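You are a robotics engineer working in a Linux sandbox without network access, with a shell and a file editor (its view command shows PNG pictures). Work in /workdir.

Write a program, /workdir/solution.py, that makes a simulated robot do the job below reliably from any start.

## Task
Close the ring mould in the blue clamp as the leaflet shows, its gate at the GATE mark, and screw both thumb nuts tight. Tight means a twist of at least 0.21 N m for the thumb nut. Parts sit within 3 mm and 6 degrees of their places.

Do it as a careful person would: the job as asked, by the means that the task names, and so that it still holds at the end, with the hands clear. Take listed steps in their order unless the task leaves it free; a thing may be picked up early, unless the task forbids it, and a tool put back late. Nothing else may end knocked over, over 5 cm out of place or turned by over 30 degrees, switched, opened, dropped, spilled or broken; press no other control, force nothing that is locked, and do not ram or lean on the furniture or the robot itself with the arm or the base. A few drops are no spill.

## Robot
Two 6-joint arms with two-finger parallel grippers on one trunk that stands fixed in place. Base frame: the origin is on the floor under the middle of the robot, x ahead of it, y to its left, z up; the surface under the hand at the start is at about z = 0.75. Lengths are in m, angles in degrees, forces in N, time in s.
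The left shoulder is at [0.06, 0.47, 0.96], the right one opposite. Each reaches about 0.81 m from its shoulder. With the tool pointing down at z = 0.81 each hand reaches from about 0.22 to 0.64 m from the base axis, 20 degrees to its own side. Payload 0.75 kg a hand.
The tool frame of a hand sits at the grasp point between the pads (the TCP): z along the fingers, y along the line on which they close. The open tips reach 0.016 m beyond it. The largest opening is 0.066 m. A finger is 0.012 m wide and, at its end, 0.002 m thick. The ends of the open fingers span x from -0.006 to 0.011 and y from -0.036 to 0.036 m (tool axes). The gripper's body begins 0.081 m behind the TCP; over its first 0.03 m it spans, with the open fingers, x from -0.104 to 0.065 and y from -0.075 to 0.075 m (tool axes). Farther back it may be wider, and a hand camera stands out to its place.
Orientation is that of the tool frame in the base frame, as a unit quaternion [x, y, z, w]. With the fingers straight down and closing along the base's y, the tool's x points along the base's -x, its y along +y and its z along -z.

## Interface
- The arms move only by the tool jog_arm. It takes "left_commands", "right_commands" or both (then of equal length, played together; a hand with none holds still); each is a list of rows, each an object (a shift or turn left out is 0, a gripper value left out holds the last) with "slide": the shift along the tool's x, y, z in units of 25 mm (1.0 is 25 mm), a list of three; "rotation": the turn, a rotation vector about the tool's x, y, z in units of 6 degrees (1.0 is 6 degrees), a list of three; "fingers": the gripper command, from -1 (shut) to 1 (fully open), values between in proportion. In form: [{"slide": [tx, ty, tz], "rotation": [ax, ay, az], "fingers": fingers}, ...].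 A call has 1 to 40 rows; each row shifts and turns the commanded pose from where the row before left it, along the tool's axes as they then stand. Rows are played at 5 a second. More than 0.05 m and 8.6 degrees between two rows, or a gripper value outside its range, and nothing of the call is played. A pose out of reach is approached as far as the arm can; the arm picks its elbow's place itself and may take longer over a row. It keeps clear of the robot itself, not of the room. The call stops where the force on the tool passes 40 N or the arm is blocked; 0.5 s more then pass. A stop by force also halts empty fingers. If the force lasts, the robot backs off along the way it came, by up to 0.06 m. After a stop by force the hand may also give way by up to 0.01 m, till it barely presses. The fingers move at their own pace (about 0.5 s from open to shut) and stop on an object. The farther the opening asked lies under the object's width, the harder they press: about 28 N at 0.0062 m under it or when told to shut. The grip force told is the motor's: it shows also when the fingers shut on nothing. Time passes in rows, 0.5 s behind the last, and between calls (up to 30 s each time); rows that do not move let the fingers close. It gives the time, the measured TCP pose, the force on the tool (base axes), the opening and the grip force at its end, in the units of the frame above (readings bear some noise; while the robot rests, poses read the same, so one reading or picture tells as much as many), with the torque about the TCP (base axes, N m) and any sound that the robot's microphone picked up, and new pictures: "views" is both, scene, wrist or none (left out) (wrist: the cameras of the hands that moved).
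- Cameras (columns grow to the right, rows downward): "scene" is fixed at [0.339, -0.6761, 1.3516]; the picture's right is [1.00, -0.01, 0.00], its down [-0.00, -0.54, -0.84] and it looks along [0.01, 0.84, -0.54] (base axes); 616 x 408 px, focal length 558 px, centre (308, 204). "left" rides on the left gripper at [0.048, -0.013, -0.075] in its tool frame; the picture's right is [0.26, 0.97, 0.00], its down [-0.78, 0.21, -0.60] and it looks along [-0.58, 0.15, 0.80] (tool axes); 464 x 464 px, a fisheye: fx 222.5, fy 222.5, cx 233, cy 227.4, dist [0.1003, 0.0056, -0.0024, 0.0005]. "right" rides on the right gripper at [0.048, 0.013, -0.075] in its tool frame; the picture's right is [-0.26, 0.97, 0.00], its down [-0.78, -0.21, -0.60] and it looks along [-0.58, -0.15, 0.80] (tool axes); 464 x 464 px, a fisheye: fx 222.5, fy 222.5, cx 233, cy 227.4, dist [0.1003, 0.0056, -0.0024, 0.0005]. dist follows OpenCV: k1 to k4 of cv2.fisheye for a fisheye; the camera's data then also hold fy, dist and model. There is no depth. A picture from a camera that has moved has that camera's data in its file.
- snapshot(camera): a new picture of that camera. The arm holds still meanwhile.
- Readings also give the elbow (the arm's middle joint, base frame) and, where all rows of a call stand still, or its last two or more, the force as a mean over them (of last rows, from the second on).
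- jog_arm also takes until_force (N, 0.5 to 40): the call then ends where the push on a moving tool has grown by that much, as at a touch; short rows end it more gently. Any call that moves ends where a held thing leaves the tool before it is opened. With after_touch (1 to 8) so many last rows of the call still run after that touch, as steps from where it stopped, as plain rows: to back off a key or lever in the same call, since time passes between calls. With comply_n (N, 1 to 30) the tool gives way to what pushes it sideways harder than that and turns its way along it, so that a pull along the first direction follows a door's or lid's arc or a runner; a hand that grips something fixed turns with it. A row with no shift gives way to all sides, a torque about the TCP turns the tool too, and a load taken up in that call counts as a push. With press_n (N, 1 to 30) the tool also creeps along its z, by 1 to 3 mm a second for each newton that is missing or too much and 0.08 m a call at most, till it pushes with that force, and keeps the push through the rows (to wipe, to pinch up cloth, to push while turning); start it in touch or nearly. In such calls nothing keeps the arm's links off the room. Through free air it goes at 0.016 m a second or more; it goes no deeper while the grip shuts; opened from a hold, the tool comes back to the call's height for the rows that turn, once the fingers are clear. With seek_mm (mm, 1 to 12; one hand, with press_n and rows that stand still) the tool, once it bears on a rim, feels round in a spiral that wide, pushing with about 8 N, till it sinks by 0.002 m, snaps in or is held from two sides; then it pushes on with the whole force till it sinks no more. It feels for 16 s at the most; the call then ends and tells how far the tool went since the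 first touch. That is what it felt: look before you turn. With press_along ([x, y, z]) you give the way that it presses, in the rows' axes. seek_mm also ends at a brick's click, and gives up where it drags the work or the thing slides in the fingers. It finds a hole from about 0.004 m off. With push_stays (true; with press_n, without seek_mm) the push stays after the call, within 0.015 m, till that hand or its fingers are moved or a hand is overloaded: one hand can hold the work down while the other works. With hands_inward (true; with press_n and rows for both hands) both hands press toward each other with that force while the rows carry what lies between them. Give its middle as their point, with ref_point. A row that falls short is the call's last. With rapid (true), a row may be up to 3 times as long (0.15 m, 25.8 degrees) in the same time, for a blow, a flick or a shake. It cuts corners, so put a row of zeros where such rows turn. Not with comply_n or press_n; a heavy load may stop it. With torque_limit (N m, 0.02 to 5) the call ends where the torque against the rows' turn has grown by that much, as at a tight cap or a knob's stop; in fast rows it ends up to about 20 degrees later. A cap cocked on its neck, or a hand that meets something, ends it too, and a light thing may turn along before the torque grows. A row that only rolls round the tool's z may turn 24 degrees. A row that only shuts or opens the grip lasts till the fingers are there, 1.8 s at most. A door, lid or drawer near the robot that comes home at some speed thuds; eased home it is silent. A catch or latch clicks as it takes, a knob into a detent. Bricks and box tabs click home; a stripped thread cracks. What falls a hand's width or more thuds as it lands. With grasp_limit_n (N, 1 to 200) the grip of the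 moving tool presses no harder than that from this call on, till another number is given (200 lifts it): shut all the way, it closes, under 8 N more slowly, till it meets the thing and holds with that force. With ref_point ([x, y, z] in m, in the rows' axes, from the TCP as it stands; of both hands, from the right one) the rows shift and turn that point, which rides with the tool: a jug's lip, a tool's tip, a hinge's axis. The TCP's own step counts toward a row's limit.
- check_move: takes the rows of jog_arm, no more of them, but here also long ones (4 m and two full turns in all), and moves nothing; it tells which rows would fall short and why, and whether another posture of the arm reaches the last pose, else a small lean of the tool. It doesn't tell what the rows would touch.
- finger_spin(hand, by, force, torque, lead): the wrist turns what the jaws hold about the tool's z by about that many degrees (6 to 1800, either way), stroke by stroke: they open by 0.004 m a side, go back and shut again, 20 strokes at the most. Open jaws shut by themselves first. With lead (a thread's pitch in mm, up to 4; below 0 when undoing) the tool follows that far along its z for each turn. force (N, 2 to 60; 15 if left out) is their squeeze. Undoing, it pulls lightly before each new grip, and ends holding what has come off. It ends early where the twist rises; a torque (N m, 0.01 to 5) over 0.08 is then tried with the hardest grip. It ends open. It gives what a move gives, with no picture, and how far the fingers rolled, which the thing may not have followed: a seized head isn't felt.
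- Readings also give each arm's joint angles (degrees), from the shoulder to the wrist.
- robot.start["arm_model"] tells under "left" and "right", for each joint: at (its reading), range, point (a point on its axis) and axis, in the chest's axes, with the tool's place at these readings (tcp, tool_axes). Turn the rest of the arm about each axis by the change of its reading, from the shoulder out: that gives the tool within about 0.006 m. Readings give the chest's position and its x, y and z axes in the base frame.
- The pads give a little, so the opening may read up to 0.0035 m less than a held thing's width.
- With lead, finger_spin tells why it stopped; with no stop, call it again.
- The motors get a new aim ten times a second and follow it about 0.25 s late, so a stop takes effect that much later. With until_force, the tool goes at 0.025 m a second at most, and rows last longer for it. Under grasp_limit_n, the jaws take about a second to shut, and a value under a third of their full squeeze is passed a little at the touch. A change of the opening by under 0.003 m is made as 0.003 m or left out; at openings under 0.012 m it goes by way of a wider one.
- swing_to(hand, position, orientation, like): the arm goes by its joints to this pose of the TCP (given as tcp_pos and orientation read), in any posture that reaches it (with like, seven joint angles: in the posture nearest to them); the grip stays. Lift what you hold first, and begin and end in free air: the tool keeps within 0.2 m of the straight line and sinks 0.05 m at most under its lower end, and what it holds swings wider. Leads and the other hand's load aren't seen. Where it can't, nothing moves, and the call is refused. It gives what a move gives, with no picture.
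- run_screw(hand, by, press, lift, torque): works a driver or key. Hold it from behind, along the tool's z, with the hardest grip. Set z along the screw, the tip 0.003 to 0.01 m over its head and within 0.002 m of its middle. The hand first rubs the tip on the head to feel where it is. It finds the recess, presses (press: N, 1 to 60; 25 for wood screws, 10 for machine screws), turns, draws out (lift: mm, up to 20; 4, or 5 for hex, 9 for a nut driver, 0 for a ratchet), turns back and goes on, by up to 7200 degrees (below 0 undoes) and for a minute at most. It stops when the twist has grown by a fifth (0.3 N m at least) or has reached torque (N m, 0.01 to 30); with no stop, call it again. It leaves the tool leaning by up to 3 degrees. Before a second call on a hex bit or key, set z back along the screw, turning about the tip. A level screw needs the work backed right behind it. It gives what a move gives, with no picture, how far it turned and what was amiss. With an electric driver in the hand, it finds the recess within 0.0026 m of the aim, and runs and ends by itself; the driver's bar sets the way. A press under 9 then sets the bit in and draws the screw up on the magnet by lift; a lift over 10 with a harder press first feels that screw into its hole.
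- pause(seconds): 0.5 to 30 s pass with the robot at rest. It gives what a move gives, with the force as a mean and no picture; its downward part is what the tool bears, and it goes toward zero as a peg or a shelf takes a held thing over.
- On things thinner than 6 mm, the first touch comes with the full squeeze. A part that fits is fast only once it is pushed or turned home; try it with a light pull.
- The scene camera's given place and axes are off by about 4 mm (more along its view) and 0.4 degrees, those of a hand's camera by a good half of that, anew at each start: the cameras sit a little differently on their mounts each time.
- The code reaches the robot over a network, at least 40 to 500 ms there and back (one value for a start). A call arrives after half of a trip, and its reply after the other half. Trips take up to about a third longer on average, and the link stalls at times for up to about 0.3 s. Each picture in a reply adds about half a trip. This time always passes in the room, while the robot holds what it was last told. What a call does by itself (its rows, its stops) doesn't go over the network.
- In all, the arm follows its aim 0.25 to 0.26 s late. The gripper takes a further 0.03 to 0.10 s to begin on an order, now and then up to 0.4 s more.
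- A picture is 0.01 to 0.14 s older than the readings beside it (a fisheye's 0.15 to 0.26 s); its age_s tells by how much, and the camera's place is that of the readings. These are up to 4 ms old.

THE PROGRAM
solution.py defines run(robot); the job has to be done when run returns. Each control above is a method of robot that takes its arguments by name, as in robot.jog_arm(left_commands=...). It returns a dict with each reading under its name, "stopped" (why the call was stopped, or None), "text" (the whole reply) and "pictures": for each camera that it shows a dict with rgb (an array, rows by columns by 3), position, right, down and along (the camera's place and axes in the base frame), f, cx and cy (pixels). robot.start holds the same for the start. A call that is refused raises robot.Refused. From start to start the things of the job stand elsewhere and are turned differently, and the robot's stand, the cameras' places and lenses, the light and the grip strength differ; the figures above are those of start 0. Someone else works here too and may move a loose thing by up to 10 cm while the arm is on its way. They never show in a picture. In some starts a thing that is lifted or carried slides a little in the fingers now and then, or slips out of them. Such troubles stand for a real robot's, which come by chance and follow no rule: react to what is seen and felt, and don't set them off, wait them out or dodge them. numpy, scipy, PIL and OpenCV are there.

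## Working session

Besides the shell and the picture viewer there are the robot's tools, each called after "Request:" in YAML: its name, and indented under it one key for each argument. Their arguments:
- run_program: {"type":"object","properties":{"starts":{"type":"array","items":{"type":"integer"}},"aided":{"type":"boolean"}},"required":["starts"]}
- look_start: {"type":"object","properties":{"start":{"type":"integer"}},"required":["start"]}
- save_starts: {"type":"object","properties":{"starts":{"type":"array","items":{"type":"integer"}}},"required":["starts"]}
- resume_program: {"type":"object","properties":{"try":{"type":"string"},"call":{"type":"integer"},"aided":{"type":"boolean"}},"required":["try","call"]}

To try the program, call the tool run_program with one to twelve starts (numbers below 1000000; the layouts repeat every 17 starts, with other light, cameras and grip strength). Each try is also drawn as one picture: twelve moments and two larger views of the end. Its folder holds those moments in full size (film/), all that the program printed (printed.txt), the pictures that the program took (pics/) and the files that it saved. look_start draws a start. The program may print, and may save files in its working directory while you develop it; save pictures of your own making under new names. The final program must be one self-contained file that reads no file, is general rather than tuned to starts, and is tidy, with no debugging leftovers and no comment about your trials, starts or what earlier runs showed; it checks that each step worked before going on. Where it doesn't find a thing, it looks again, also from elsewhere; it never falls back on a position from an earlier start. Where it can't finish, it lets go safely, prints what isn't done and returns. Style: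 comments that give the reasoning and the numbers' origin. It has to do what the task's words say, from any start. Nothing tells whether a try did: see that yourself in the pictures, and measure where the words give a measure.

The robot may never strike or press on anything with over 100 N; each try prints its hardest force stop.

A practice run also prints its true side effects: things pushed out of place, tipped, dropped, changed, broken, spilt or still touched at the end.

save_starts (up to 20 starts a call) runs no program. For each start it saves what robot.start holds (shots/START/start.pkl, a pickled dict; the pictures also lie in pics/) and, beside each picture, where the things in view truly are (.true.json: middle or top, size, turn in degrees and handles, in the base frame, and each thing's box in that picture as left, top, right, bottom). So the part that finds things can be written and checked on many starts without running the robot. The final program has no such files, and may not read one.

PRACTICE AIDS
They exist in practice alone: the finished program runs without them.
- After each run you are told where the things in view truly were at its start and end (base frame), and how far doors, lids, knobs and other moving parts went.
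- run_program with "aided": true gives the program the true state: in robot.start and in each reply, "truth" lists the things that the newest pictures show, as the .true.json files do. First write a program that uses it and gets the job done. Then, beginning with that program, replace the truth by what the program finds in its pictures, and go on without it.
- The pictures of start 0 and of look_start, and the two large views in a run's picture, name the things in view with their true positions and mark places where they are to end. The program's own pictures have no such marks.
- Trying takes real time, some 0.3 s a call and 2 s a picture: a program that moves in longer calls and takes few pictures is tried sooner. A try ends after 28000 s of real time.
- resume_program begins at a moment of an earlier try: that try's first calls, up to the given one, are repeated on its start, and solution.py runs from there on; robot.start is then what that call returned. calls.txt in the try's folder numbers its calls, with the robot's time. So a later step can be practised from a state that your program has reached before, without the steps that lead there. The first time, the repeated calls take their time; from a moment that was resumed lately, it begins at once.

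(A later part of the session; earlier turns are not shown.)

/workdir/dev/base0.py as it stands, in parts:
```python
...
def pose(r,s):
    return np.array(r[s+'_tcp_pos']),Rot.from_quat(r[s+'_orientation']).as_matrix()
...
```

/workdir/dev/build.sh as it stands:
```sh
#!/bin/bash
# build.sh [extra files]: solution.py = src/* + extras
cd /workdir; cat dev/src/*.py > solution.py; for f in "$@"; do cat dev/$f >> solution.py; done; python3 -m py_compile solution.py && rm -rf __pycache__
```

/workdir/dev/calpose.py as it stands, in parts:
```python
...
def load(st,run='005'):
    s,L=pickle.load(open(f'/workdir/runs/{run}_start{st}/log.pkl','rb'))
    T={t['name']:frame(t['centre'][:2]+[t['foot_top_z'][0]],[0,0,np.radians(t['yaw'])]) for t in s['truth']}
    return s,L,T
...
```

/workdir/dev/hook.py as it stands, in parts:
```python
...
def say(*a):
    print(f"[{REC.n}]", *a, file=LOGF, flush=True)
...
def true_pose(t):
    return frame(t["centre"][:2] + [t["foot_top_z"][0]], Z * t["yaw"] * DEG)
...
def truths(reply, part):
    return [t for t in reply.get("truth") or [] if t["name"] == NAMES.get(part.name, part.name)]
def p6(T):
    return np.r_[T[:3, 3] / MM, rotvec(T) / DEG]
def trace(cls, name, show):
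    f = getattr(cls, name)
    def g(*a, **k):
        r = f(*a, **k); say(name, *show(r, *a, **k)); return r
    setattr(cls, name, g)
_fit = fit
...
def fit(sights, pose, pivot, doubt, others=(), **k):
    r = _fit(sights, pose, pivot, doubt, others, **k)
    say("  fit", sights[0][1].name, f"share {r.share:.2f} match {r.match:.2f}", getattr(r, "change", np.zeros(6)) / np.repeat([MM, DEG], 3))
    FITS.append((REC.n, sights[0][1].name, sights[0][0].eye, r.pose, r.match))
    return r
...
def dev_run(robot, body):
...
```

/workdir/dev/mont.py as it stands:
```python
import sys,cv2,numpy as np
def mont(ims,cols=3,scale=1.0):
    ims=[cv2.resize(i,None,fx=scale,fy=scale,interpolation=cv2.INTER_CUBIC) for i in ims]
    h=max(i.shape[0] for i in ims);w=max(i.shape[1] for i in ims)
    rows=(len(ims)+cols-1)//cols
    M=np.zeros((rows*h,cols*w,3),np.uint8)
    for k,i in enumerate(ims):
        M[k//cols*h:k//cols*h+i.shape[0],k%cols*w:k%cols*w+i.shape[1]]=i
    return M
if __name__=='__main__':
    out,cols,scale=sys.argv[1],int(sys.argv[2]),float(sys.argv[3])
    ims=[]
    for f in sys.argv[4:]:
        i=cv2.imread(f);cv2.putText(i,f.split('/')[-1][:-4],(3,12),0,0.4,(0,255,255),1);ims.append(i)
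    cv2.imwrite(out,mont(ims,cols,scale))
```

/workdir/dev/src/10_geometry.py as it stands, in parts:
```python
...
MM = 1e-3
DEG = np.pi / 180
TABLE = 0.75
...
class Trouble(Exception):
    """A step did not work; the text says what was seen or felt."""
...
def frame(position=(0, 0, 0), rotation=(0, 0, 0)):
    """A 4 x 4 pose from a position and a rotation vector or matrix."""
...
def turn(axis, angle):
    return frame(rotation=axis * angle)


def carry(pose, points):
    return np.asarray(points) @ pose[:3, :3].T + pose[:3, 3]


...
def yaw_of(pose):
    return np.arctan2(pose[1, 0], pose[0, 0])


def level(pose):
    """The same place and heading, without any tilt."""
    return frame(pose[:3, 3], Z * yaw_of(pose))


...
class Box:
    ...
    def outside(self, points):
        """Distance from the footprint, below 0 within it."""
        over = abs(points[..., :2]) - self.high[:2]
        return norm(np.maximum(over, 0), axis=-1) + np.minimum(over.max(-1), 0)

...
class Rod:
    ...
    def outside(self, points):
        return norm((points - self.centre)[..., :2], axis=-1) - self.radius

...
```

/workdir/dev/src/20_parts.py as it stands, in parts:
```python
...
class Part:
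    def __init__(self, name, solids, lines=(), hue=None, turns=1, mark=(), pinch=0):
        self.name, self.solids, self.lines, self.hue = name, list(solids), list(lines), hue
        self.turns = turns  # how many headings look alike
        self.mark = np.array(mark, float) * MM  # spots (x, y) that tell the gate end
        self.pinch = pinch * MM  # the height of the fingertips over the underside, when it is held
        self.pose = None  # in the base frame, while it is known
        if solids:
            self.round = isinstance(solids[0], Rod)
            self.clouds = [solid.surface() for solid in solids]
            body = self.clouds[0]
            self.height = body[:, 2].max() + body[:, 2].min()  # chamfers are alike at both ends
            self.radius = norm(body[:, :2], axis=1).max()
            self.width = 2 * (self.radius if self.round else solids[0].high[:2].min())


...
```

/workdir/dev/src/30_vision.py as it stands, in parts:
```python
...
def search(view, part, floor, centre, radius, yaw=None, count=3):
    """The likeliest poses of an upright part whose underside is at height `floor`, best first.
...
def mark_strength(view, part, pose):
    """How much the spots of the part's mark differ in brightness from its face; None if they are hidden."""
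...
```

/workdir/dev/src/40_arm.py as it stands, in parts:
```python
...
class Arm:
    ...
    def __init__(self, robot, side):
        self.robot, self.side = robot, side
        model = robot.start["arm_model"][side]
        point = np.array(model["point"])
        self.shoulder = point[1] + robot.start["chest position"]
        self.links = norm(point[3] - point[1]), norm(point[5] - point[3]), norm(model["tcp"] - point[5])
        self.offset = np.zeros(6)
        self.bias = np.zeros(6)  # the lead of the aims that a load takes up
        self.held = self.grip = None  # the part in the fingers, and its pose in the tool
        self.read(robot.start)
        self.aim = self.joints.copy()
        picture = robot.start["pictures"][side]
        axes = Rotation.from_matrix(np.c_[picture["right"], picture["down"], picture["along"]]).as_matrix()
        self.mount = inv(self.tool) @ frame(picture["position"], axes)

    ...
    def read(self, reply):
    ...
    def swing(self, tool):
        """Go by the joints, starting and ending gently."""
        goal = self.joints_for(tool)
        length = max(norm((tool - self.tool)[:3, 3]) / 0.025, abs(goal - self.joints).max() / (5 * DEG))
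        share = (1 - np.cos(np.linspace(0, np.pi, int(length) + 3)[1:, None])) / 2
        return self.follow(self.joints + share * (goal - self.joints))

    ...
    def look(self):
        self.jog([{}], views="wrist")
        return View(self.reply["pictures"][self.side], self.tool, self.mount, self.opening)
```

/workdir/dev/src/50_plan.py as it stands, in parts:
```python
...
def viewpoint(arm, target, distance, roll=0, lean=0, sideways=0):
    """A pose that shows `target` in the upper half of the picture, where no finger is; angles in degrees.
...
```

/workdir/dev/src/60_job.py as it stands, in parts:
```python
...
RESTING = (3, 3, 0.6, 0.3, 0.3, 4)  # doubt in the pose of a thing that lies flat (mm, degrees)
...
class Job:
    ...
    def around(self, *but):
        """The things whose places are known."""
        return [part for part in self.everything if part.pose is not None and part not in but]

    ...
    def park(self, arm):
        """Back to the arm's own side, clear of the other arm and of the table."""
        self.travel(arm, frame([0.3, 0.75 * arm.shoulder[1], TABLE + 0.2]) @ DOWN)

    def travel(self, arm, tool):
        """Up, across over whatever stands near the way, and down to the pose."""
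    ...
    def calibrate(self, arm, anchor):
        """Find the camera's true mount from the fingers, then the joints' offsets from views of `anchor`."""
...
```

```bash
cd /workdir; cat dev/src/60_job.py dev/hook.py dev/exp.py dev/rp.py
```

```text
# ---------------------------------------------------------------- the job

RESTING = (3, 3, 0.6, 0.3, 0.3, 4)  # doubt in the pose of a thing that lies flat (mm, degrees)
# Roll, outward lean and sideways lean (degrees) and opening (mm) for the pictures that calibrate a hand.
STATIONS = (0, -18, 0, 66), (80, 10, 15, 40), (0, 35, 0, 14), (-80, 20, -15, 66), (-140, 0, 10, 26)


class Job:
    def __init__(self, robot):
        self.robot = robot
        self.left, self.right = Arm(robot, "left"), Arm(robot, "right")
        self.parts = make_parts()
        self.everything = [p for entry in vars(self.parts).values() for p in (entry if isinstance(entry, list) else [entry])]

    def around(self, *but):
        """The things whose places are known."""
        return [part for part in self.everything if part.pose is not None and part not in but]

    # ---- moving about

    def park(self, arm):
        """Back to the arm's own side, clear of the other arm and of the table."""
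        self.travel(arm, frame([0.3, 0.75 * arm.shoulder[1], TABLE + 0.2]) @ DOWN)

    def travel(self, arm, tool):
        """Up, across over whatever stands near the way, and down to the pose."""
        other = self.right if arm is self.left else self.left
        if apart(other.tool, tool) < 0.3 and abs(other.tool[1, 3]) < 0.3:
            self.park(other)
        way = [arm.forward(q) for q in np.linspace(arm.joints, arm.joints_for(tool), 12) + arm.offset]
        span = max(0.07, arm.held.radius + 0.03 if arm.held else 0)
        top = TABLE
        for part in self.around(arm.held):
            points = carry(part.pose, np.vstack(part.clouds))
            near = cKDTree([carry(pose, TIPS)[:2] for pose in way]).query(points[:, :2])[0] < span
            top = points[near, 2].max(initial=top)
        lowest = carry(arm.grip, arm.held.clouds[0]) if arm.held else TIPS[None]
        up, down = (max(0, top + 22 * MM - carry(pose, lowest)[:, 2].min()) for pose in (arm.tool, tool))
        if up:
            arm.line(self.within_reach(arm, raised(arm.tool, up)))
        arm.swing(self.within_reach(arm, raised(tool, down)))
        if down:
            arm.line(tool)

    @staticmethod
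    def within_reach(arm, tool):
        """The pose, drawn toward the shoulder if the arm would be overstretched there."""
        inward = (arm.shoulder - tool[:3, 3]) * [1, 1, 0]
        for share in np.arange(0, 0.2, 0.005):
            if arm.joints_for(frame(share * inward) @ tool)[2] > LOWEST[2]:
                break
        return frame(share * inward) @ tool

    # ---- calibrating

    def calibrate(self, arm, anchor):
        """Find the camera's true mount from the fingers, then the joints' offsets from views of `anchor`."""
        shots = []
        for *angles, opening in STATIONS:
            arm.swing(viewpoint(arm, carry(anchor.pose, anchor.height * Z), 0.22, *angles))
            arm.fingers(opening * MM)
            shots.append((arm.look(), arm.joints))
        sights = [(View(view.picture, np.eye(4), arm.mount, view.opening), finger_edges(view.opening)) for view, _ in shots]
        fingers = fit(sights, np.eye(4), arm.mount, (3, 3, 6, 0.3, 0.3, 0.3), reaches=(20, 12, 8, 5, 3, 2, 2))
        if fingers.match < 0.5:
            raise Trouble(f"the {arm.side} camera doesn't show its fingers where they should be")
        arm.mount = inv(fingers.pose) @ arm.mount
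        sightings = {}
        for second, (number, (view, joints)) in itertools.product((False, True), enumerate(shots)):
            # The second round starts from the first one's result, and so can't slip onto a wrong edge.
            view.tool = arm.forward(joints + arm.offset)
            view.set_mount(arm.mount)
            pose = anchor.pose if second else search(view, anchor, TABLE, anchor.pose[:2, 3], 0.06, yaw_of(anchor.pose))[0][1]
            found = fit([(view, anchor)], pose, pose, (10, 10, 10, 5, 5, 5), reaches=(8, 6, 4, 3, 2, 2)[2 * second:])
            if found.match > 0.6 and found.share > 0.5:
                spread = inv(found.information + np.eye(6)) + np.diag(np.repeat([0.15 * MM, 0.05 * DEG], 3) ** 2)
                sightings[number] = joints, inv(view.tool) @ found.pose, inv(np.linalg.cholesky(spread))
                misfit = self.solve_offsets(arm, anchor, sightings.values())
        if len(sightings) < 4 or misfit > 2:
            raise Trouble(f"the {arm.side} hand's views of the {anchor.name} don't agree")
        arm.read(arm.reply)

    @staticmethod
    def solve_offsets(arm, anchor, sightings):
        """The offsets that make all sightings show one flat pose; gives their misfit in standard deviations."""
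        def misfits(values):
            pose = frame([*values[6:8], TABLE], Z * values[8])
            gaps = [(weight, inv(pose) @ arm.forward(joints + values[:6]) @ seen) for joints, seen, weight in sightings]
            # The arm's joints are off by about a degree, the wrist's by several.
            prior = values[:6] / (np.array([0.3, 1, 1, 4, 4, 4]) * DEG)
            return np.concatenate([weight @ np.r_[gap[:3, 3], rotvec(gap)] for weight, gap in gaps] + [prior])

        solution = least_squares(misfits, np.r_[arm.offset, anchor.pose[:2, 3], yaw_of(anchor.pose)], loss="soft_l1")
        arm.offset, anchor.pose = solution.x[:6], frame([*solution.x[6:8], TABLE], Z * solution.x[8])
        return np.sqrt(np.mean(solution.fun ** 2))

    # ---- looking at things

    def confirm(self, view, part, radius=0.012):
        """Look for a resting part where it is believed to be, and correct its pose."""
        flat = level(part.pose)
        flat[2, 3] = part.floor
        guesses = [flat] + [pose for _, pose in search(view, part, part.floor, flat[:2, 3], radius, yaw_of(flat), 1)]
        fits = [fit([(view, part)], pose, pose, RESTING, self.around()) for pose in guesses]
        best = max(fits, key=lambda found: found.match)
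        if best.match > 0.6 and best.share > 0.25:
            part.pose = best.pose
            return True
        return False

    def feel_grip(self, arm, view):
        """Measure how the held part sits in the fingers."""
        part = arm.held
        # The pads fix it sideways; along them it can slide and pivot.
        found = fit([(view, part)], part.pose, arm.tool @ frame(TIPS), (2, 0.3, 1, 1, 3, 0.7), self.around())
        arm.grip, part.pose = inv(arm.tool) @ found.pose, found.pose
        return found.match > 0.6

    # ---- taking and putting

    def take(self, plan, part):
        arm = plan.arm
        part.pose = plan.source
        hold = inv(part.pose) @ plan.tool
        self.travel(arm, raised(plan.tool, 0.05))
        arm.fingers(FULL_OPENING)
        if not self.confirm(arm.look(), part):
            raise Trouble(f"the {part.name} isn't where it was seen")
        tool = level(part.pose) @ hold
        arm.fingers(part.width + ROOM_TO_GRASP)
        arm.line(raised(tool, 0.022))
        arm.settle(raised(tool, 0.014), across=1 * MM, height=3 * MM)
        arm.line(raised(tool, 0.004))
        arm.settle(tool, across=0.6 * MM, height=0.8 * MM)
        arm.relax()
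        arm.fingers(0)
        if abs(arm.opening - part.width) > 4 * MM:
            raise Trouble(f"the fingers didn't close on the {part.name}")
        arm.held, arm.grip = part, squeezed(inv(arm.tool) @ part.pose, part)
        arm.line(raised(arm.tool, 0.03), step=4 * MM)
        self.feel_grip(arm, arm.look())

    def sink(self, arm, tool, force):
        """Go straight down to the pose, pushing with up to `force` where it sticks; gives the height left."""
        push = 0
        while True:
            left = arm.tool[2, 3] - tool[2, 3]
            arm.line(raised(tool, max(left - 3 * MM, -2 * MM)), force=-push * Z)
            gain = left - (arm.tool[2, 3] - tool[2, 3])
            if gain < 0.7 * MM and push >= force:
                return left - gain
            push = push + 1.5 if gain < 0.7 * MM else max(push - 1.5, 0) if gain > 2.5 * MM else push

    def put(self, arm, base, seat, entry):
        """Lower the held part to the pose `seat` on `base`; it may first touch at `entry` above that."""
        part = arm.held
        seat = min(likenesses(part, seat), key=lambda pose: easiest(
            arm, [(0, base.pose @ pose @ inv(arm.grip), None)], part.width + ROOM_TO_RELEASE, self.around(part), 0.05)[0])
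        def goal():
            return base.pose @ seat @ inv(arm.grip)

        self.travel(arm, raised(goal(), entry + 0.025))
        for clear in (0.012, 0.003):
            view = arm.look()
            self.feel_grip(arm, view)
            self.confirm(view, base)
            arm.settle(raised(goal(), entry + clear), arm.grip[:3, 3], across=clear / 10)
        return self.sink(arm, goal(), 4)

    def let_go(self, arm):
        part = arm.held
        arm.relax()
        arm.held = None
        part.floor = part.pose[2, 3]
        arm.fingers(part.width + ROOM_TO_RELEASE)
        arm.line(raised(arm.tool, 0.04), step=4 * MM)


def squeezed(grip, part):
    """The pose of a part in the tool once the pads have centred it and set it square."""
    axis = np.cross(grip[:3, 2], np.cross(Y, grip[:3, 2])) if part.round else grip[:3, abs(grip[1, :2]).argmax()]
    square = frame(rotation=np.cross(axis * np.sign(axis[1]), Y))
    grip = frame(TIPS) @ square @ frame(-TIPS) @ grip
    grip[1, 3] = 0
    return grip


# ================= DEV HOOK
import pickle, time, traceback, sys
np.set_printoptions(precision=2, suppress=True, linewidth=200)
LOGF = open("dev.log", "w")
def say(*a):
    print(f"[{REC.n}]", *a, file=LOGF, flush=True)
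class REC:
    n = 0; log = []
class Recorder:
    def __init__(s, robot):
        s.robot = robot; s.start = robot.start; s.Refused = robot.Refused
    def __getattr__(s, name):
        def call(**k):
            r = getattr(s.robot, name)(**k); REC.n += 1
            slim = dict(r)
            if r.get("pictures"):
                slim["pictures"] = {c: dict(p, rgb=cv2.imencode(".png", p["rgb"])[1]) for c, p in r["pictures"].items()}
            REC.log.append((name, k, slim))
            if r["stopped"] or "out of reach" in r["text"]: say("STOP", name, r["stopped"], "reach" in r["text"])
            return r
        return call
def true_pose(t):
    return frame(t["centre"][:2] + [t["foot_top_z"][0]], Z * t["yaw"] * DEG)
NAMES = {"clamp": "mould clamp", "pink half": "pink mould half", "yellow half": "yellow mould half"}
def truths(reply, part):
    return [t for t in reply.get("truth") or [] if t["name"] == NAMES.get(part.name, part.name)]
def p6(T):
    return np.r_[T[:3, 3] / MM, rotvec(T) / DEG]
def trace(cls, name, show):
    f = getattr(cls, name)
    def g(*a, **k):
        r = f(*a, **k); say(name, *show(r, *a, **k)); return r
    setattr(cls, name, g)
_fit = fit
FITS = []
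def fit(sights, pose, pivot, doubt, others=(), **k):
    r = _fit(sights, pose, pivot, doubt, others, **k)
    say("  fit", sights[0][1].name, f"share {r.share:.2f} match {r.match:.2f}", getattr(r, "change", np.zeros(6)) / np.repeat([MM, DEG], 3))
    FITS.append((REC.n, sights[0][1].name, sights[0][0].eye, r.pose, r.match))
    return r
def _err(arm, tool):
    return np.r_[(tool - arm.tool)[:3, 3] / MM, rotvec(tool @ inv(arm.tool)) / DEG]
trace(Arm, "line", lambda r, arm, tool, step=0, force=None: (arm.side[0], "err", _err(arm, tool), "F", force, "bias", arm.bias / DEG))
trace(Arm, "settle", lambda r, arm, tool, point=TIPS, **k: (r, (carry(tool, point) - carry(arm.tool, point)) / MM))
trace(Arm, "fingers", lambda r, arm, o: (f"{o/MM:.1f} -> {arm.opening/MM:.1f}",))
trace(Job, "sink", lambda r, *a: (f"left {r/MM:.2f}",))
trace(Job, "calibrate", lambda r, job, arm, anchor: (arm.side, arm.offset / DEG, p6(anchor.pose), arm.mount[:3, 3] / MM))
_so = Job.solve_offsets
def _so2(arm, anchor, s):
    r = _so(arm, anchor, s); say("solve", len(s), f"{r:.2f}", arm.offset / DEG); return r
Job.solve_offsets = staticmethod(_so2)
def dev_run(robot, body):
    rec = Recorder(robot); t0 = time.process_time()
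    try:
        body(rec)
    except Exception:
        say(traceback.format_exc()); print(traceback.format_exc()[-600:])
    finally:
        pickle.dump((robot.start, REC.log, FITS), open("rec.pkl", "wb")); say("cpu", time.process_time() - t0)
def body(robot):
    job = Job(robot); P = job.parts; L, R = job.left, job.right
    job.park(R); job.park(L)
    seen = robot.snapshot(camera="scene")
    used = set()
    for part in job.everything:
        for t in truths(seen, part):
            if tuple(t["centre"]) + (t["name"],) not in used:
                used.add(tuple(t["centre"]) + (t["name"],)); part.pose = true_pose(t); part.floor = part.pose[2, 3]; break
    job.calibrate(L, P.clamp)
    def step(part, base, seat, entry):
        say("=====", part.name)
        plan = plan_move(L, part, [part.pose], [base.pose @ seat], job.around(part))
        say("plan", plan.cost, L.joints_for(plan.tool) / DEG)
        job.take(plan, part)
        left = job.put(L, base, seat, entry * MM)
        say("rel", p6(inv(base.pose) @ part.pose))
        L.look()
        job.let_go(L); v = L.look(); job.confirm(v, part)
        say("truth", truths(L.reply, part))
    step(P.pink, P.clamp, frame(12 * MM * Z), 8)
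    P.pins.sort(key=lambda p: -p.pose[1, 3])
    for pin, hole in zip(P.pins, PIN_HOLES):
        step(pin, P.pink, frame(np.r_[hole, 4] * MM), 12)
    step(P.core, P.pink, frame(np.r_[CORE_HOLE, 4] * MM), 12)
    step(P.yellow, P.pink, frame(16 * MM * Z), 12)
def run(robot):
    dev_run(robot, body)
"""offline helpers: load the current sources, replay a recorded run, draw fits"""
import sys,glob,pickle,os,cv2,numpy as np
sys.path.insert(0,'/workdir/dev')
from mont import mont
np.set_printoptions(precision=2,suppress=True,linewidth=200)
def source(*extra):
    g={'__name__':'sol'}
    for f in sorted(glob.glob('/workdir/dev/src/*.py'))+['/workdir/dev/'+e for e in extra]:
        exec(compile(open(f).read(),f,'exec'),g)
    return g
def rundir(n):
    return sorted(glob.glob(f'/workdir/runs/{n}*'))[0] if n else max(glob.glob('/workdir/runs/*'),key=os.path.getmtime)
def fat(r):
    r=dict(r)
    if r.get('pictures'): r['pictures']={c:dict(p,rgb=cv2.imdecode(p['rgb'],1)) for c,p in r['pictures'].items()}
    return r
class End(BaseException): pass
class Replay:
    class Refused(Exception): pass
    def __init__(s,n,upto=10**9):
        s.start,s.log,s.fits=pickle.load(open(rundir(n)+'/rec.pkl','rb'));s.i=0;s.upto=upto
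    def __getattr__(s,name):
        def call(**k):
            if s.i>=min(len(s.log),s.upto): raise End()
            nm,kk,r=s.log[s.i];s.i+=1
            if nm!=name or set(k)!=set(kk): print('diverged at',s.i,name,list(k),'vs',nm,list(kk));raise End()
            return fat(r)
        return call
def draw(g,view,part,pose,others=(),z=3,half=None,gamma=0.8,im=None):
    o=g['outline'](view,part,pose,others)
    im=cv2.resize((255*(view.picture['rgb'][:,:,::-1]/255)**gamma).astype(np.uint8),None,fx=z,fy=z,interpolation=cv2.INTER_CUBIC)
    if len(o.pixels):
        d,c=g['find_edges'](view,o,2,part.hue);d=np.where(c>.05,abs(d),9).min(1);c=(d<9)*1.
        for u,dd,cc,sh in zip(o.pixels,d,c,o.sharp):
            cv2.circle(im,tuple(int(v) for v in (u+.5)*z),1,(255,0,255) if cc<.06 else (255,128,0) if not sh else (0,255,0) if abs(dd)<.7 else (0,0,255),-1)
    if half:
        c=(view.project(g['carry'](pose,[0,0,getattr(part,'height',0)/2]))*z).astype(int);c=np.clip(c,half,464*z-half)
        im=im[c[1]-half:c[1]+half,c[0]-half:c[0]+half].copy()
    return im
def replay(n,upto=10**9,extra=('hook.py','exp.py'),keep=lambda n,name:True,z=3,half=None):
    """re-run the program on the recorded replies; gives (globals, [(call,name,image)])"""
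    os.makedirs('/tmp/rp',exist_ok=True);os.chdir('/tmp/rp');g=source(*extra);R=Replay(n,upto);out=[];f=g['fit']
    def fit(sights,pose,pivot,doubt,others=(),**k):
        r=f(sights,pose,pivot,doubt,others,**k)
        for v,p in sights:
            if keep(R.i,p.name):
                im=draw(g,v,p,r.pose,others,z,half);cv2.putText(im,f'{R.i} {p.name} {r.match:.2f}',(3,14),0,.5,(0,255,255),1);out.append((R.i,p.name,im))
        return r
    g['fit']=fit
    try: g['run'](R)
    except End: pass
    os.chdir('/workdir');return g,out
def show(out,cols=3,scale=1): cv2.imwrite('/workdir/pics/m.png',mont([o[-1] if isinstance(o,tuple) else o for o in out],cols,scale))
```

View /workdir/start0/pics/000_scene.png

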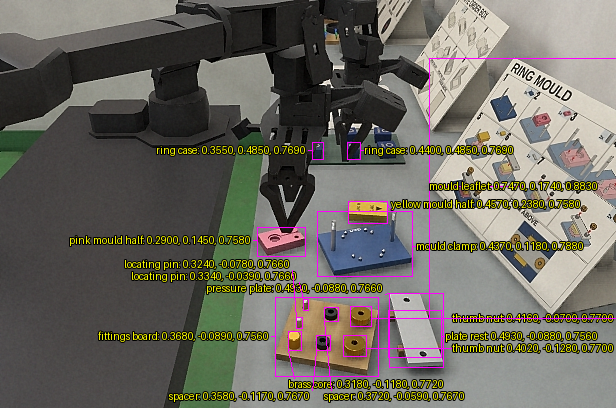

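```bash
cd /workdir; cat dev/plan_view.py | head -60; ls pics runs; cat dev/mont.py; ls shots/0 shots/0/pics; python3 -c "
import json
for t in json.load(open('shots/0/pics/000_scene.true.json')) if isinstance(json.load(open('shots/0/pics/000_scene.true.json')),list) else json.load(open('shots/0/pics/000_scene.true.json')).items(): print(t)"
```

```text
import sys;sys.path.insert(0,'/workdir');sys.path.insert(0,'/workdir/dev')
from layouts import things
import numpy as np,cv2
from mont import mont
ims=[]
for i in range(17):
    im=np.full((400,300,3),235,np.uint8);px=lambda p:(int((p[0]-0.18)*500),int((0.55-p[1])*500))
    for t in things(i):
        a=np.radians(t['yaw']);R=np.array([[np.cos(a),-np.sin(a)],[np.sin(a),np.cos(a)]])
        P=[px(np.array(t['centre'][:2])+R@(np.array(t['size'][:2])/2*s)) for s in ([1,1],[1,-1],[-1,-1],[-1,1])]
        c={'mould clamp':(200,80,0),'pink mould half':(180,100,255),'yellow mould half':(0,200,255),'pressure plate':(90,90,90)}.get(t['name'],(60,120,60))
        cv2.polylines(im,[np.array(P)],True,c,2 if c[0]!=60 else 1)
    for s,c in((.47,(0,0,255)),(-.47,(0,150,0))): cv2.circle(im,px((.06,s)),int(.58*500),c,1)
    cv2.putText(im,str(i),(5,20),0,0.7,(0,0,0),2);cv2.rectangle(im,(0,0),(299,399),(0,0,0),1);ims.append(im)
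cv2.imwrite('/workdir/pics/m.png',mont(ims,6,1))
pics:
f0.png
f2.png
leaf.png
lefts.png
m.png
m2.png
scenes0.png
scenes1.png
scenes2.png

runs:
002_start14
003_start0
004_start0
005_start0
005_start16
005_start3
006_start0
007_start9
008_start7
009_start6
010_start6
011_start6
import sys,cv2,numpy as np
def mont(ims,cols=3,scale=1.0):
    ims=[cv2.resize(i,None,fx=scale,fy=scale,interpolation=cv2.INTER_CUBIC) for i in ims]
    h=max(i.shape[0] for i in ims);w=max(i.shape[1] for i in ims)
    rows=(len(ims)+cols-1)//cols
    M=np.zeros((rows*h,cols*w,3),np.uint8)
    for k,i in enumerate(ims):
        M[k//cols*h:k//cols*h+i.shape[0],k%cols*w:k%cols*w+i.shape[1]]=i
    return M
if __name__=='__main__':
    out,cols,scale=sys.argv[1],int(sys.argv[2]),float(sys.argv[3])
    ims=[]
    for f in sys.argv[4:]:
        i=cv2.imread(f);cv2.putText(i,f.split('/')[-1][:-4],(3,12),0,0.4,(0,255,255),1);ims.append(i)
    cv2.imwrite(out,mont(ims,cols,scale))
shots/0:
pics
start.pkl

shots/0/pics:
000_left.json
000_left.png
000_left.true.json
000_right.json
000_right.png
000_right.true.json
000_scene.json
000_scene.png
000_scene.true.json
('time_s', 0.0)
('things', [{'name': 'mould clamp', 'centre': [0.437, 0.118, 0.788], 'size': [0.14, 0.11, 0.076], 'yaw': -166.0, 'tilt': 0, 'foot_top_z': [0.75, 0.826], 'box': [317, 211, 412, 276]}, {'name': 'pink mould half', 'centre': [0.29, 0.145, 0.758], 'size': [0.048, 0.073, 0.016], 'yaw': 114.0, 'tilt': 0, 'foot_top_z': [0.75, 0.766], 'box': [257, 227, 305, 256]}, {'name': 'brass core', 'centre': [0.318, -0.118, 0.772], 'size': [0.018, 0.018, 0.02], 'yaw': -104.0, 'tilt': 0, 'foot_top_z': [0.762, 0.782], 'box': [288, 331, 301, 350]}, {'name': 'yellow mould half', 'centre': [0.457, 0.238, 0.758], 'size': [0.048, 0.073, 0.016], 'yaw': 83.0, 'tilt':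 0, 'foot_top_z': [0.75, 0.766], 'box': [348, 201, 387, 223]}, {'name': 'pressure plate', 'centre': [0.493, -0.088, 0.766], 'size': [0.14, 0.048, 0.008], 'yaw': -87.0, 'tilt': 0, 'foot_top_z': [0.762, 0.77], 'box': [389, 293, 443, 367]}, {'name': 'locating pin', 'centre': [0.334, -0.039, 0.766], 'size': [0.008, 0.008, 0.02], 'yaw': -104.0, 'tilt': 0, 'foot_top_z': [0.756, 0.776], 'box': [303, 299, 308, 310]}, {'name': 'spacer', 'centre': [0.372, -0.059, 0.767], 'size': [0.02, 0.02, 0.01], 'yaw': -104.0, 'tilt': 0, 'foot_top_z': [0.762, 0.772], 'box': [324, 307, 338, 321]}, {'name': 'locating pin', 'centre': [0.324, -0.078, 0.766], 'size': [0.008, 0.008, 0.02], 'yaw': -104.0, 'tilt': 0, 'foot_top_z': [0.756, 0.776], 'box': [296, 317, 302, 328]}, {'name': 'spacer', 'centre': [0.358, -0.117, 0.767], 'size': [0.02, 0.02, 0.01], 'yaw': -104.0, 'tilt': 0, 'foot_top_z': [0.762, 0.772], 'box': [316, 335, 330, 350]}, {'name': 'thumb nut', 'centre': [0.416, -0.07, 0.77], 'size': [0.03, 0.03, 0.016], 'yaw': -104.0, 'tilt': 0, 'foot_top_z': [0.762, 0.778], 'box': [350, 306, 371, 326]}, {'name': 'thumb nut', 'centre': [0.402, -0.128, 0.77], 'size': [0.03, 0.03, 0.016], 'yaw': -104.0, 'tilt': 0, 'foot_top_z': [0.762, 0.778], 'box': [343, 335, 366, 356]}, {'name': 'fittings board', 'centre': [0.368, -0.089, 0.756], 'size': [0.12, 0.13, 0.012], 'yaw': -104.0, 'tilt': 0, 'foot_top_z': [0.75, 0.762], 'box': [275, 297, 378, 376]}, {'name': 'plate rest', 'centre': [0.493, -0.088, 0.756], 'size': [0.082, 0.06, 0.012], 'yaw': -87.0, 'tilt': 0, 'foot_top_z': [0.75, 0.762], 'box': [388, 310, 441, 357]}, {'name': 'mould leaflet', 'centre': [0.747, 0.174, 0.883], 'size': [0.42, 0.193, 0.265], 'yaw': -75.0, 'tilt': 0, 'foot_top_z': [0.75, 1.015], 'box': [429, 58, 616, 318]}, {'name': 'ring case',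 'centre': [0.44, 0.485, 0.769], 'size': [0.04, 0.04, 0.026], 'yaw': -89.0, 'tilt': 0, 'foot_top_z': [0.756, 0.782], 'box': [347, 142, 360, 159]}, {'name': 'ring case', 'centre': [0.355, 0.485, 0.769], 'size': [0.04, 0.04, 0.026], 'yaw': -94.0, 'tilt': 0, 'foot_top_z': [0.756, 0.782], 'box': [312, 142, 323, 159]}])
```

```bash
cd /workdir; python3 - <<'E'
import re
p='dev/src/20_parts.py';s=open(p).read()
s=s.replace("""        self.pose = None  # in the base frame, while it is known
""","""        self.pose = None  # in the base frame, while it is known
        self.floor = TABLE  # the height of its underside, while it rests
        self.base = None  # the part that it rests on, and goes along with
""")
open(p,'w').write(s)

p='dev/src/60_job.py';s=open(p).read()
a=s.index("    # ---- looking at things")
b=s.index("    def feel_grip")
s=s[:a]+'''    def tie_arms(self, part):
        """Turn both arms' frames about their waists until they agree on where the part is."""
        arms, seen = (self.left, self.right), []
        for arm in arms:
            self.travel(arm, viewpoint(arm, part.pose[:3, 3], 0.2))
            if not self.confirm(arm.look(), part, 0.05):
                raise Trouble(f"the {arm.side} hand doesn't see the {part.name}")
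            seen.append(part.pose)

        def turns(angles):
            return [frame(arm.shoulder) @ turn(Z, angle) @ frame(-arm.shoulder) for arm, angle in zip(arms, angles)]

        angles = least_squares(lambda angles: np.subtract(*(turns(angles) @ np.array(seen)))[:2, 3], [0, 0]).x
        if abs(angles).max() > 5 * DEG:
            raise Trouble(f"the two hands don't agree on the {part.name}")
        for arm, angle in zip(arms, angles):
            arm.offset[0] += angle
            arm.read(arm.reply)
        self.parts.clamp.pose = turns(angles)[0] @ self.parts.clamp.pose
        part.pose = turns(angles)[0] @ seen[0]

    # ---- looking at things

    def survey(self):
        parts = self.parts
        self.park(self.right)
        for arm, anchor in (self.left, parts.clamp), (self.right, parts.board):
            self.find([anchor], [self.left])
            self.calibrate(arm, anchor)
        self.tie_arms(parts.board)
        self.find([parts.plate, parts.core, *parts.nuts, *parts.spacers, *parts.pins], near=parts.board.pose)
        self.find([parts.pink, parts.yellow, parts.clamp], near=parts.clamp.pose)

    def find(self, missing, arms=None, near=None):
        """Look for things: about the pose `near`, then all over the table, then again from other sides."""
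        for part in missing:
            part.pose = None
        places = [(near[:2, 3], 0.2)] if near is not None else []
        for roll, (centre, distance) in itertools.product((0, 60, -60), places + [(xy, 0.3) for xy in TOUR]):
            target = np.r_[centre, TABLE]
            arm = min(arms or (self.left, self.right), key=lambda arm: norm(arm.shoulder - target))
            self.travel(arm, viewpoint(arm, target, distance, roll))
            view = arm.look()
            missing = [part for part in missing if not self.spot(view, part, centre, distance, arm.calibrated)]
            if not missing:
                return
        raise Trouble("not found: " + ", ".join(part.name for part in missing))

    def spot(self, view, part, centre, radius, calibrated=True):
        """Search a picture for a part within `radius` of `centre`; tell whether it is there."""
        doubt = RESTING if calibrated else (10, 10, 10, 5, 5, 5)
        best, score = None, 0
        for floor in {round(floor, 3) for base in [None] + self.around() for floor in self.floors(part, base)}:
            for likeness, guess in search(view, part, floor, centre, radius, count=6 if part.round else 2):
                base = self.under(part, guess)
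                if likeness > 0.15 and any(abs(floor - allowed) < 2 * MM for allowed in self.floors(part, base)):
                    found = fit([(view, part)], guess, guess, doubt, self.around(), (8, 6, 4, 3, 2, 2)[2 * part.round:])
                    if found.match > 0.7 and found.share > 0.6 and likeness * found.match > score:
                        best, score = (found.pose, floor, base), likeness * found.match
        if best:
            part.pose, part.floor, part.base = best
            self.read_mark(view, part)
        return bool(best)

    def under(self, part, pose):
        """The highest known thing at this place, None for the table."""
        there = [other for other in self.around(part) if any(
            solid.outside(carry(inv(other.pose), pose[:3, 3])) < (0 if other.flat else 4 * MM) for solid in other.solids)]
        return max(there, key=lambda other: other.floor + other.height, default=None)

    def floors(self, part, base):
        """The heights at which a part that is looked for can stand on `base`."""
        if base is None:
            return [TABLE, TABLE + self.parts.rest.height] if part is self.parts.plate else [TABLE]
        if base is self.parts.board and part in self.parts.pins:
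            return [TABLE + 6 * MM]  # in its holes
        return [base.floor + base.height] if base.flat and part.radius < base.radius else []

    @staticmethod
    def read_mark(view, part):
        """Turn the part's pose round if its gate mark is at the other end."""
        if len(part.mark):
            other = part.pose @ turn(Z, np.pi)
            here, there = mark_strength(view, part, part.pose), mark_strength(view, part, other)
            if here is not None and there is not None and there > here:
                part.pose = other

    def confirm(self, view, part, radius=0.012):
        """Look for a resting part where it is believed to be, and correct its pose."""
        flat = level(part.pose)
        flat[2, 3] = part.floor
        guesses = [flat] + [pose for _, pose in search(view, part, part.floor, flat[:2, 3], radius, yaw_of(flat), 1)]
        fits = [fit([(view, part)], pose, pose, RESTING, self.around()) for pose in guesses]
        best = max(fits, key=lambda found: found.match)
        if best.match > 0.6 and best.share > 0.25:
            self.shift(part, best.pose)
            return True
        return False

    def shift(self, part, pose):
        """Give a part a new pose, and take along what rests on it."""
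        for other in self.around():
            if other.base is part:
                self.shift(other, pose @ inv(part.pose) @ other.pose)
        part.pose = pose

'''+s[b:]
s=s.replace('''(-140, 0, 10, 26)
''','''(-140, 0, 10, 26)
TOUR = (0.45, 0.13), (0.42, -0.1), (0.42, 0.33)  # three pictures cover the table as far as the arms reach
''')
s=s.replace('''        arm.read(arm.reply)

    @staticmethod
    def solve_offsets''','''        arm.calibrated = True
        arm.read(arm.reply)

    @staticmethod
    def solve_offsets''')
s=s.replace('''            arm.swing(viewpoint(arm, carry(anchor.pose''','''            self.travel(arm, viewpoint(arm, carry(anchor.pose''')
open(p,'w').write(s)
p='dev/src/40_arm.py';s=open(p).read()
s=s.replace("        self.offset = np.zeros(6)\n","        self.offset, self.calibrated = np.zeros(6), False\n")
open(p,'w').write(s)
p='dev/src/20_parts.py';s=open(p).read()
s=s.replace("""            self.round = isinstance(solids[0], Rod)
""","""            self.round = isinstance(solids[0], Rod)
            self.flat = not self.round
""")
open(p,'w').write(s)
E
cat > dev/exp.py <<'E'
def report(job, reply):
    for part in job.around():
        ts = truths(reply, part)
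        if ts:
            t = min(ts, key=lambda t: norm(np.array(t["centre"][:2]) - part.pose[:2, 3]))
            d = p6(inv(true_pose(t)) @ part.pose); d[:3] = (part.pose - true_pose(t))[:3, 3] / MM
            if part.round: d[5] = 0
            elif part.turns == 2: d[5] = (d[5] + 90) % 180 - 90
            say("vs truth", part.name, d)
def body(robot):
    job = Job(robot); P = job.parts; L, R = job.left, job.right
    job.survey()
    job.park(L); job.park(R)
    say("offsets", L.offset / DEG, R.offset / DEG)
    report(job, robot.snapshot(camera="scene"))
def run(robot):
    dev_run(robot, body)
E
cat >> dev/hook.py <<'E'
trace(Job, "spot", lambda r, job, view, part, *a: (part.name, r, p6(part.pose) if r else ""))
E
dev/build.sh hook.py exp.py
```

```text
(no output)
```

Request:
run_program:
  starts: [0,9,7]
  aided: true

```text
start 0: the program ran to its end; ended at 7 s after 3 calls; force stops 0; side effects: none; picture: runs/012_start0/film.png
truly, at the start (base frame, m): mould clamp middle [0.437, 0.118, 0.788], turned -166.0 degrees; pink mould half middle [0.29, 0.145, 0.758], turned 114.0 degrees; brass core middle [0.318, -0.118, 0.772], turned -104.0 degrees; yellow mould half middle [0.457, 0.238, 0.758], turned 83.0 degrees; pressure plate middle [0.493, -0.088, 0.766], turned -87.0 degrees; locating pin middle [0.334, -0.039, 0.766], turned -104.0 degrees; spacer middle [0.372, -0.059, 0.767], turned -104.0 degrees; locating pin middle [0.324, -0.078, 0.766], turned -104.0 degrees; spacer middle [0.358, -0.117, 0.767], turned -104.0 degrees; thumb nut middle [0.416, -0.07, 0.77], turned -104.0 degrees; thumb nut middle [0.402, -0.128, 0.77], turned -104.0 degrees; fittings board middle [0.368, -0.089, 0.756], turned -104.0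 degrees; plate rest middle [0.493, -0.088, 0.756], turned -87.0 degrees; mould leaflet middle [0.747, 0.174, 0.883], turned -75.0 degrees; ring case middle [0.44, 0.485, 0.769], turned -89.0 degrees; ring case middle [0.355, 0.485, 0.769], turned -94.0 degrees
truly, at the end (base frame, m): mould clamp middle [0.437, 0.118, 0.788], turned -166.0 degrees; pink mould half middle [0.29, 0.145, 0.758], turned 114.0 degrees; brass core middle [0.318, -0.118, 0.772], turned -104.0 degrees; yellow mould half middle [0.457, 0.238, 0.758], turned 83.0 degrees; pressure plate middle [0.493, -0.088, 0.766], turned -87.0 degrees; locating pin middle [0.334, -0.039, 0.766], turned -104.0 degrees; spacer middle [0.372, -0.059, 0.767], turned -104.0 degrees; locating pin middle [0.324, -0.078, 0.766], turned -104.0 degrees; spacer middle [0.358, -0.117, 0.767], turned -104.0 degrees; thumb nut middle [0.416, -0.07, 0.77], turned -104.0 degrees; thumb nut middle [0.402, -0.128, 0.77], turned -104.0 degrees; plate rest middle [0.493, -0.088, 0.756], turned -87.0 degrees; fittings board middle [0.368, -0.089, 0.756], turned -104.0 degrees; mould leaflet middle [0.747, 0.174, 0.883], turned -75.0 degrees; counterweight middle [0.525, -0.531, 0.767], turned -90.0 degrees; counterweight middle [0.525, -0.599, 0.767], turned -90.0 degrees

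    ~~~~~~~~~^^^^^^^^^^^^^^^^^^^^^^^
  File "solution.py", line 866, in find
    missing = [part for part in missing if not self.spot(view, part, centre, distance, arm.calibrated)]
                                               ~~~~~~~~~^^^^^^^^^^^^^^^^^^^^^^^^^^^^^^^^^^^^^^^^^^^^^^
  File "solution.py", line 1037, in g
    r = f(*a, **k); say(name, *show(r, *a, **k)); return r
  File "solution.py", line 879, in spot
    found = fit([(view, part)], guess, guess, doubt, self.around(), (8, 6, 4, 3, 2, 2)[2 * part.round:])
TypeError: fit() takes from 4 to 5 positional arguments but 6 were given

start 9: the program ran to its end; ended at 8 s after 3 calls; force stops 0; side effects: none; picture: runs/012_start9/film.png
truly, at the start (base frame, m): mould clamp middle [0.52, 0.051, 0.788], turned -171.0 degrees; pink mould half middle [0.32, 0.03, 0.758], turned 166.0 degrees; brass core middle [0.415, -0.202, 0.772], turned -64.0 degrees; yellow mould half middle [0.362, 0.186, 0.758], turned -82.0 degrees; pressure plate middle [0.581, -0.175, 0.766], turned -81.0 degrees; locating pin middle [0.378, -0.131, 0.766], turned -64.0 degrees; spacer middle [0.42, -0.122, 0.767], turned -64.0 degrees; locating pin middle [0.395, -0.167, 0.766], turned -64.0 degrees; spacer middle [0.446, -0.176, 0.767], turned -64.0 degrees; thumb nut middle [0.46, -0.103, 0.77], turned -64.0 degrees; thumb nut middle [0.486, -0.157, 0.77], turned -64.0 degrees; fittings board middle [0.435, -0.148, 0.756], turned -64.0 degrees; plate rest middle [0.581, -0.175, 0.756], turned -81.0 degrees
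truly, at the end (base frame, m): mould clamp middle [0.52, 0.051, 0.788], turned -171.0 degrees; pink mould half middle [0.32, 0.03, 0.758], turned 166.0 degrees; brass core middle [0.415, -0.202, 0.772], turned -64.0 degrees; yellow mould half middle [0.362, 0.186, 0.758], turned -82.0 degrees; pressure plate middle [0.581, -0.175, 0.766], turned -81.0 degrees; locating pin middle [0.378, -0.131, 0.766], turned -64.0 degrees; spacer middle [0.42, -0.122, 0.767], turned -64.0 degrees; locating pin middle [0.395, -0.167, 0.766], turned -64.0 degrees; spacer middle [0.446, -0.176, 0.767], turned -64.0 degrees; thumb nut middle [0.46, -0.103, 0.77], turned -64.0 degrees; thumb nut middle [0.486, -0.157, 0.77], turned -64.0 degrees; fittings board middle [0.435, -0.148, 0.756], turned -64.0 degrees; ring case middle [0.405, 0.435, 0.769], turned -94.0 degrees; ring case middle [0.49, 0.435, 0.769], turned -89.0 degrees; mould leaflet middle [0.788, 0.058, 0.883], turned -80.0 degrees; ring case middle [0.575, 0.435, 0.769], turned -86.0 degrees

    ~~~~~~~~~^^^^^^^^^^^^^^^^^^^^^^^
  File "solution.py", line 866, in find
    missing = [part for part in missing if not self.spot(view, part, centre, distance, arm.calibrated)]
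                                               ~~~~~~~~~^^^^^^^^^^^^^^^^^^^^^^^^^^^^^^^^^^^^^^^^^^^^^^
  File "solution.py", line 1037, in g
    r = f(*a, **k); say(name, *show(r, *a, **k)); return r
  File "solution.py", line 879, in spot
    found = fit([(view, part)], guess, guess, doubt, self.around(), (8, 6, 4, 3, 2, 2)[2 * part.round:])
TypeError: fit() takes from 4 to 5 positional arguments but 6 were given

start 7: the program ran to its end; ended at 6 s after 3 calls; force stops 0; side effects: none; picture: runs/012_start7/film.png
truly, at the start (base frame, m): mould clamp middle [0.436, 0.131, 0.788], turned -16.0 degrees; pink mould half middle [0.484, 0.364, 0.758], turned -40.0 degrees; brass core middle [0.37, -0.097, 0.772], turned -90.0 degrees; yellow mould half middle [0.579, 0.101, 0.758], turned 101.0 degrees; pressure plate middle [0.561, -0.047, 0.766], turned -61.0 degrees; locating pin middle [0.367, -0.017, 0.766], turned -90.0 degrees; spacer middle [0.409, -0.027, 0.767], turned -90.0 degrees; locating pin middle [0.367, -0.057, 0.766], turned -90.0 degrees; spacer middle [0.409, -0.087, 0.767], turned -90.0 degrees; thumb nut middle [0.454, -0.026, 0.77], turned -90.0 degrees; thumb nut middle [0.454, -0.086, 0.77], turned -90.0 degrees; fittings board middle [0.412, -0.057, 0.756], turned -90.0 degrees; plate rest middle [0.561, -0.047, 0.756], turned -61.0 degrees; ring case middle [0.405, 0.485, 0.769], turned -94.0 degrees; counterweight middle [0.575, -0.531, 0.767], turned -90.0 degrees
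truly, at the end (base frame, m): mould clamp middle [0.436, 0.131, 0.788], turned -16.0 degrees; pink mould half middle [0.484, 0.364, 0.758], turned -40.0 degrees; brass core middle [0.37, -0.097, 0.772], turned -90.0 degrees; yellow mould half middle [0.579, 0.101, 0.758], turned 101.0 degrees; pressure plate middle [0.561, -0.047, 0.766], turned -61.0 degrees; locating pin middle [0.367, -0.017, 0.766], turned -90.0 degrees; spacer middle [0.409, -0.027, 0.767], turned -90.0 degrees; locating pin middle [0.367, -0.057, 0.766], turned -90.0 degrees; spacer middle [0.409, -0.087, 0.767], turned -90.0 degrees; thumb nut middle [0.454, -0.026, 0.77], turned -90.0 degrees; thumb nut middle [0.454, -0.086, 0.77], turned -90.0 degrees; fittings board middle [0.412, -0.057, 0.756], turned -90.0 degrees; plate rest middle [0.561, -0.047, 0.756], turned -61.0 degrees; mould leaflet middle [0.802, 0.19, 0.883], turned -84.0 degrees; counterweight middle [0.575, -0.531, 0.767], turned -90.0 degrees; ring case middle [0.405, 0.485, 0.769], turned -94.0 degrees

    ~~~~~~~~~^^^^^^^^^^^^^^^^^^^^^^^
  File "solution.py", line 866, in find
    missing = [part for part in missing if not self.spot(view, part, centre, distance, arm.calibrated)]
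                                               ~~~~~~~~~^^^^^^^^^^^^^^^^^^^^^^^^^^^^^^^^^^^^^^^^^^^^^^
  File "solution.py", line 1037, in g
    r = f(*a, **k); say(name, *show(r, *a, **k)); return r
  File "solution.py", line 879, in spot
    found = fit([(view, part)], guess, guess, doubt, self.around(), (8, 6, 4, 3, 2, 2)[2 * part.round:])
TypeError: fit() takes from 4 to 5 positional arguments but 6 were given
```

```bash
cd /workdir; python3 - <<'E'
p='dev/hook.py';s=open(p).read()
s=s.replace("""def fit(sights, pose, pivot, doubt, others=(), **k):
    r = _fit(sights, pose, pivot, doubt, others, **k)""","""def fit(sights, pose, pivot, doubt, others=(), *a, **k):
    r = _fit(sights, pose, pivot, doubt, others, *a, **k)""")
s=s.replace("print(traceback.format_exc()[-600:])","print(traceback.format_exc()[-200:])")
open(p,'w').write(s)
p='dev/rp.py';s=open(p).read()
s=s.replace("""def fit(sights,pose,pivot,doubt,others=(),**k):
        r=f(sights,pose,pivot,doubt,others,**k)""","""def fit(sights,pose,pivot,doubt,others=(),*a,**k):
        r=f(sights,pose,pivot,doubt,others,*a,**k)""")
open(p,'w').write(s)
E
dev/build.sh hook.py exp.py
```

```text
(no output)
```

Request:
run_program:
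  starts: [9]
  aided: true

```text
start 9: the program ran to its end; ended at 102 s after 38 calls; force stops 0; side effects: none; picture: runs/013_start9/film.png
truly, at the start (base frame, m): mould clamp middle [0.52, 0.051, 0.788], turned -171.0 degrees; pink mould half middle [0.32, 0.03, 0.758], turned 166.0 degrees; brass core middle [0.415, -0.202, 0.772], turned -64.0 degrees; yellow mould half middle [0.362, 0.186, 0.758], turned -82.0 degrees; pressure plate middle [0.581, -0.175, 0.766], turned -81.0 degrees; locating pin middle [0.378, -0.131, 0.766], turned -64.0 degrees; spacer middle [0.42, -0.122, 0.767], turned -64.0 degrees; locating pin middle [0.395, -0.167, 0.766], turned -64.0 degrees; spacer middle [0.446, -0.176, 0.767], turned -64.0 degrees; thumb nut middle [0.46, -0.103, 0.77], turned -64.0 degrees; thumb nut middle [0.486, -0.157, 0.77], turned -64.0 degrees; fittings board middle [0.435, -0.148, 0.756], turned -64.0 degrees; plate rest middle [0.581, -0.175, 0.756], turned -81.0 degrees
truly, at the end (base frame, m): mould clamp middle [0.52, 0.051, 0.788], turned -171.0 degrees; pink mould half middle [0.32, 0.03, 0.758], turned 166.0 degrees; brass core middle [0.415, -0.202, 0.772], turned -64.0 degrees; yellow mould half middle [0.362, 0.186, 0.758], turned -82.0 degrees; pressure plate middle [0.581, -0.175, 0.766], turned -81.0 degrees; locating pin middle [0.378, -0.131, 0.766], turned -64.0 degrees; spacer middle [0.42, -0.122, 0.767], turned -64.0 degrees; locating pin middle [0.395, -0.167, 0.766], turned -64.0 degrees; spacer middle [0.446, -0.176, 0.767], turned -64.0 degrees; thumb nut middle [0.46, -0.103, 0.77], turned -64.0 degrees; thumb nut middle [0.486, -0.157, 0.77], turned -64.0 degrees; fittings board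 middle [0.435, -0.148, 0.756], turned -64.0 degrees; plate rest middle [0.581, -0.175, 0.756], turned -81.0 degrees; pad middle [0.49, 0.475, 0.753], turned -90.0 degrees; ring case middle [0.575, 0.435, 0.769], turned -86.0 degrees; ring case middle [0.575, 0.515, 0.769], turned -93.0 degrees
e "solution.py", line 805, in calibrate
    raise Trouble(f"the {arm.side} hand's views of the {anchor.name} don't agree")
<run_path>.Trouble: the right hand's views of the fittings board don't agree
```

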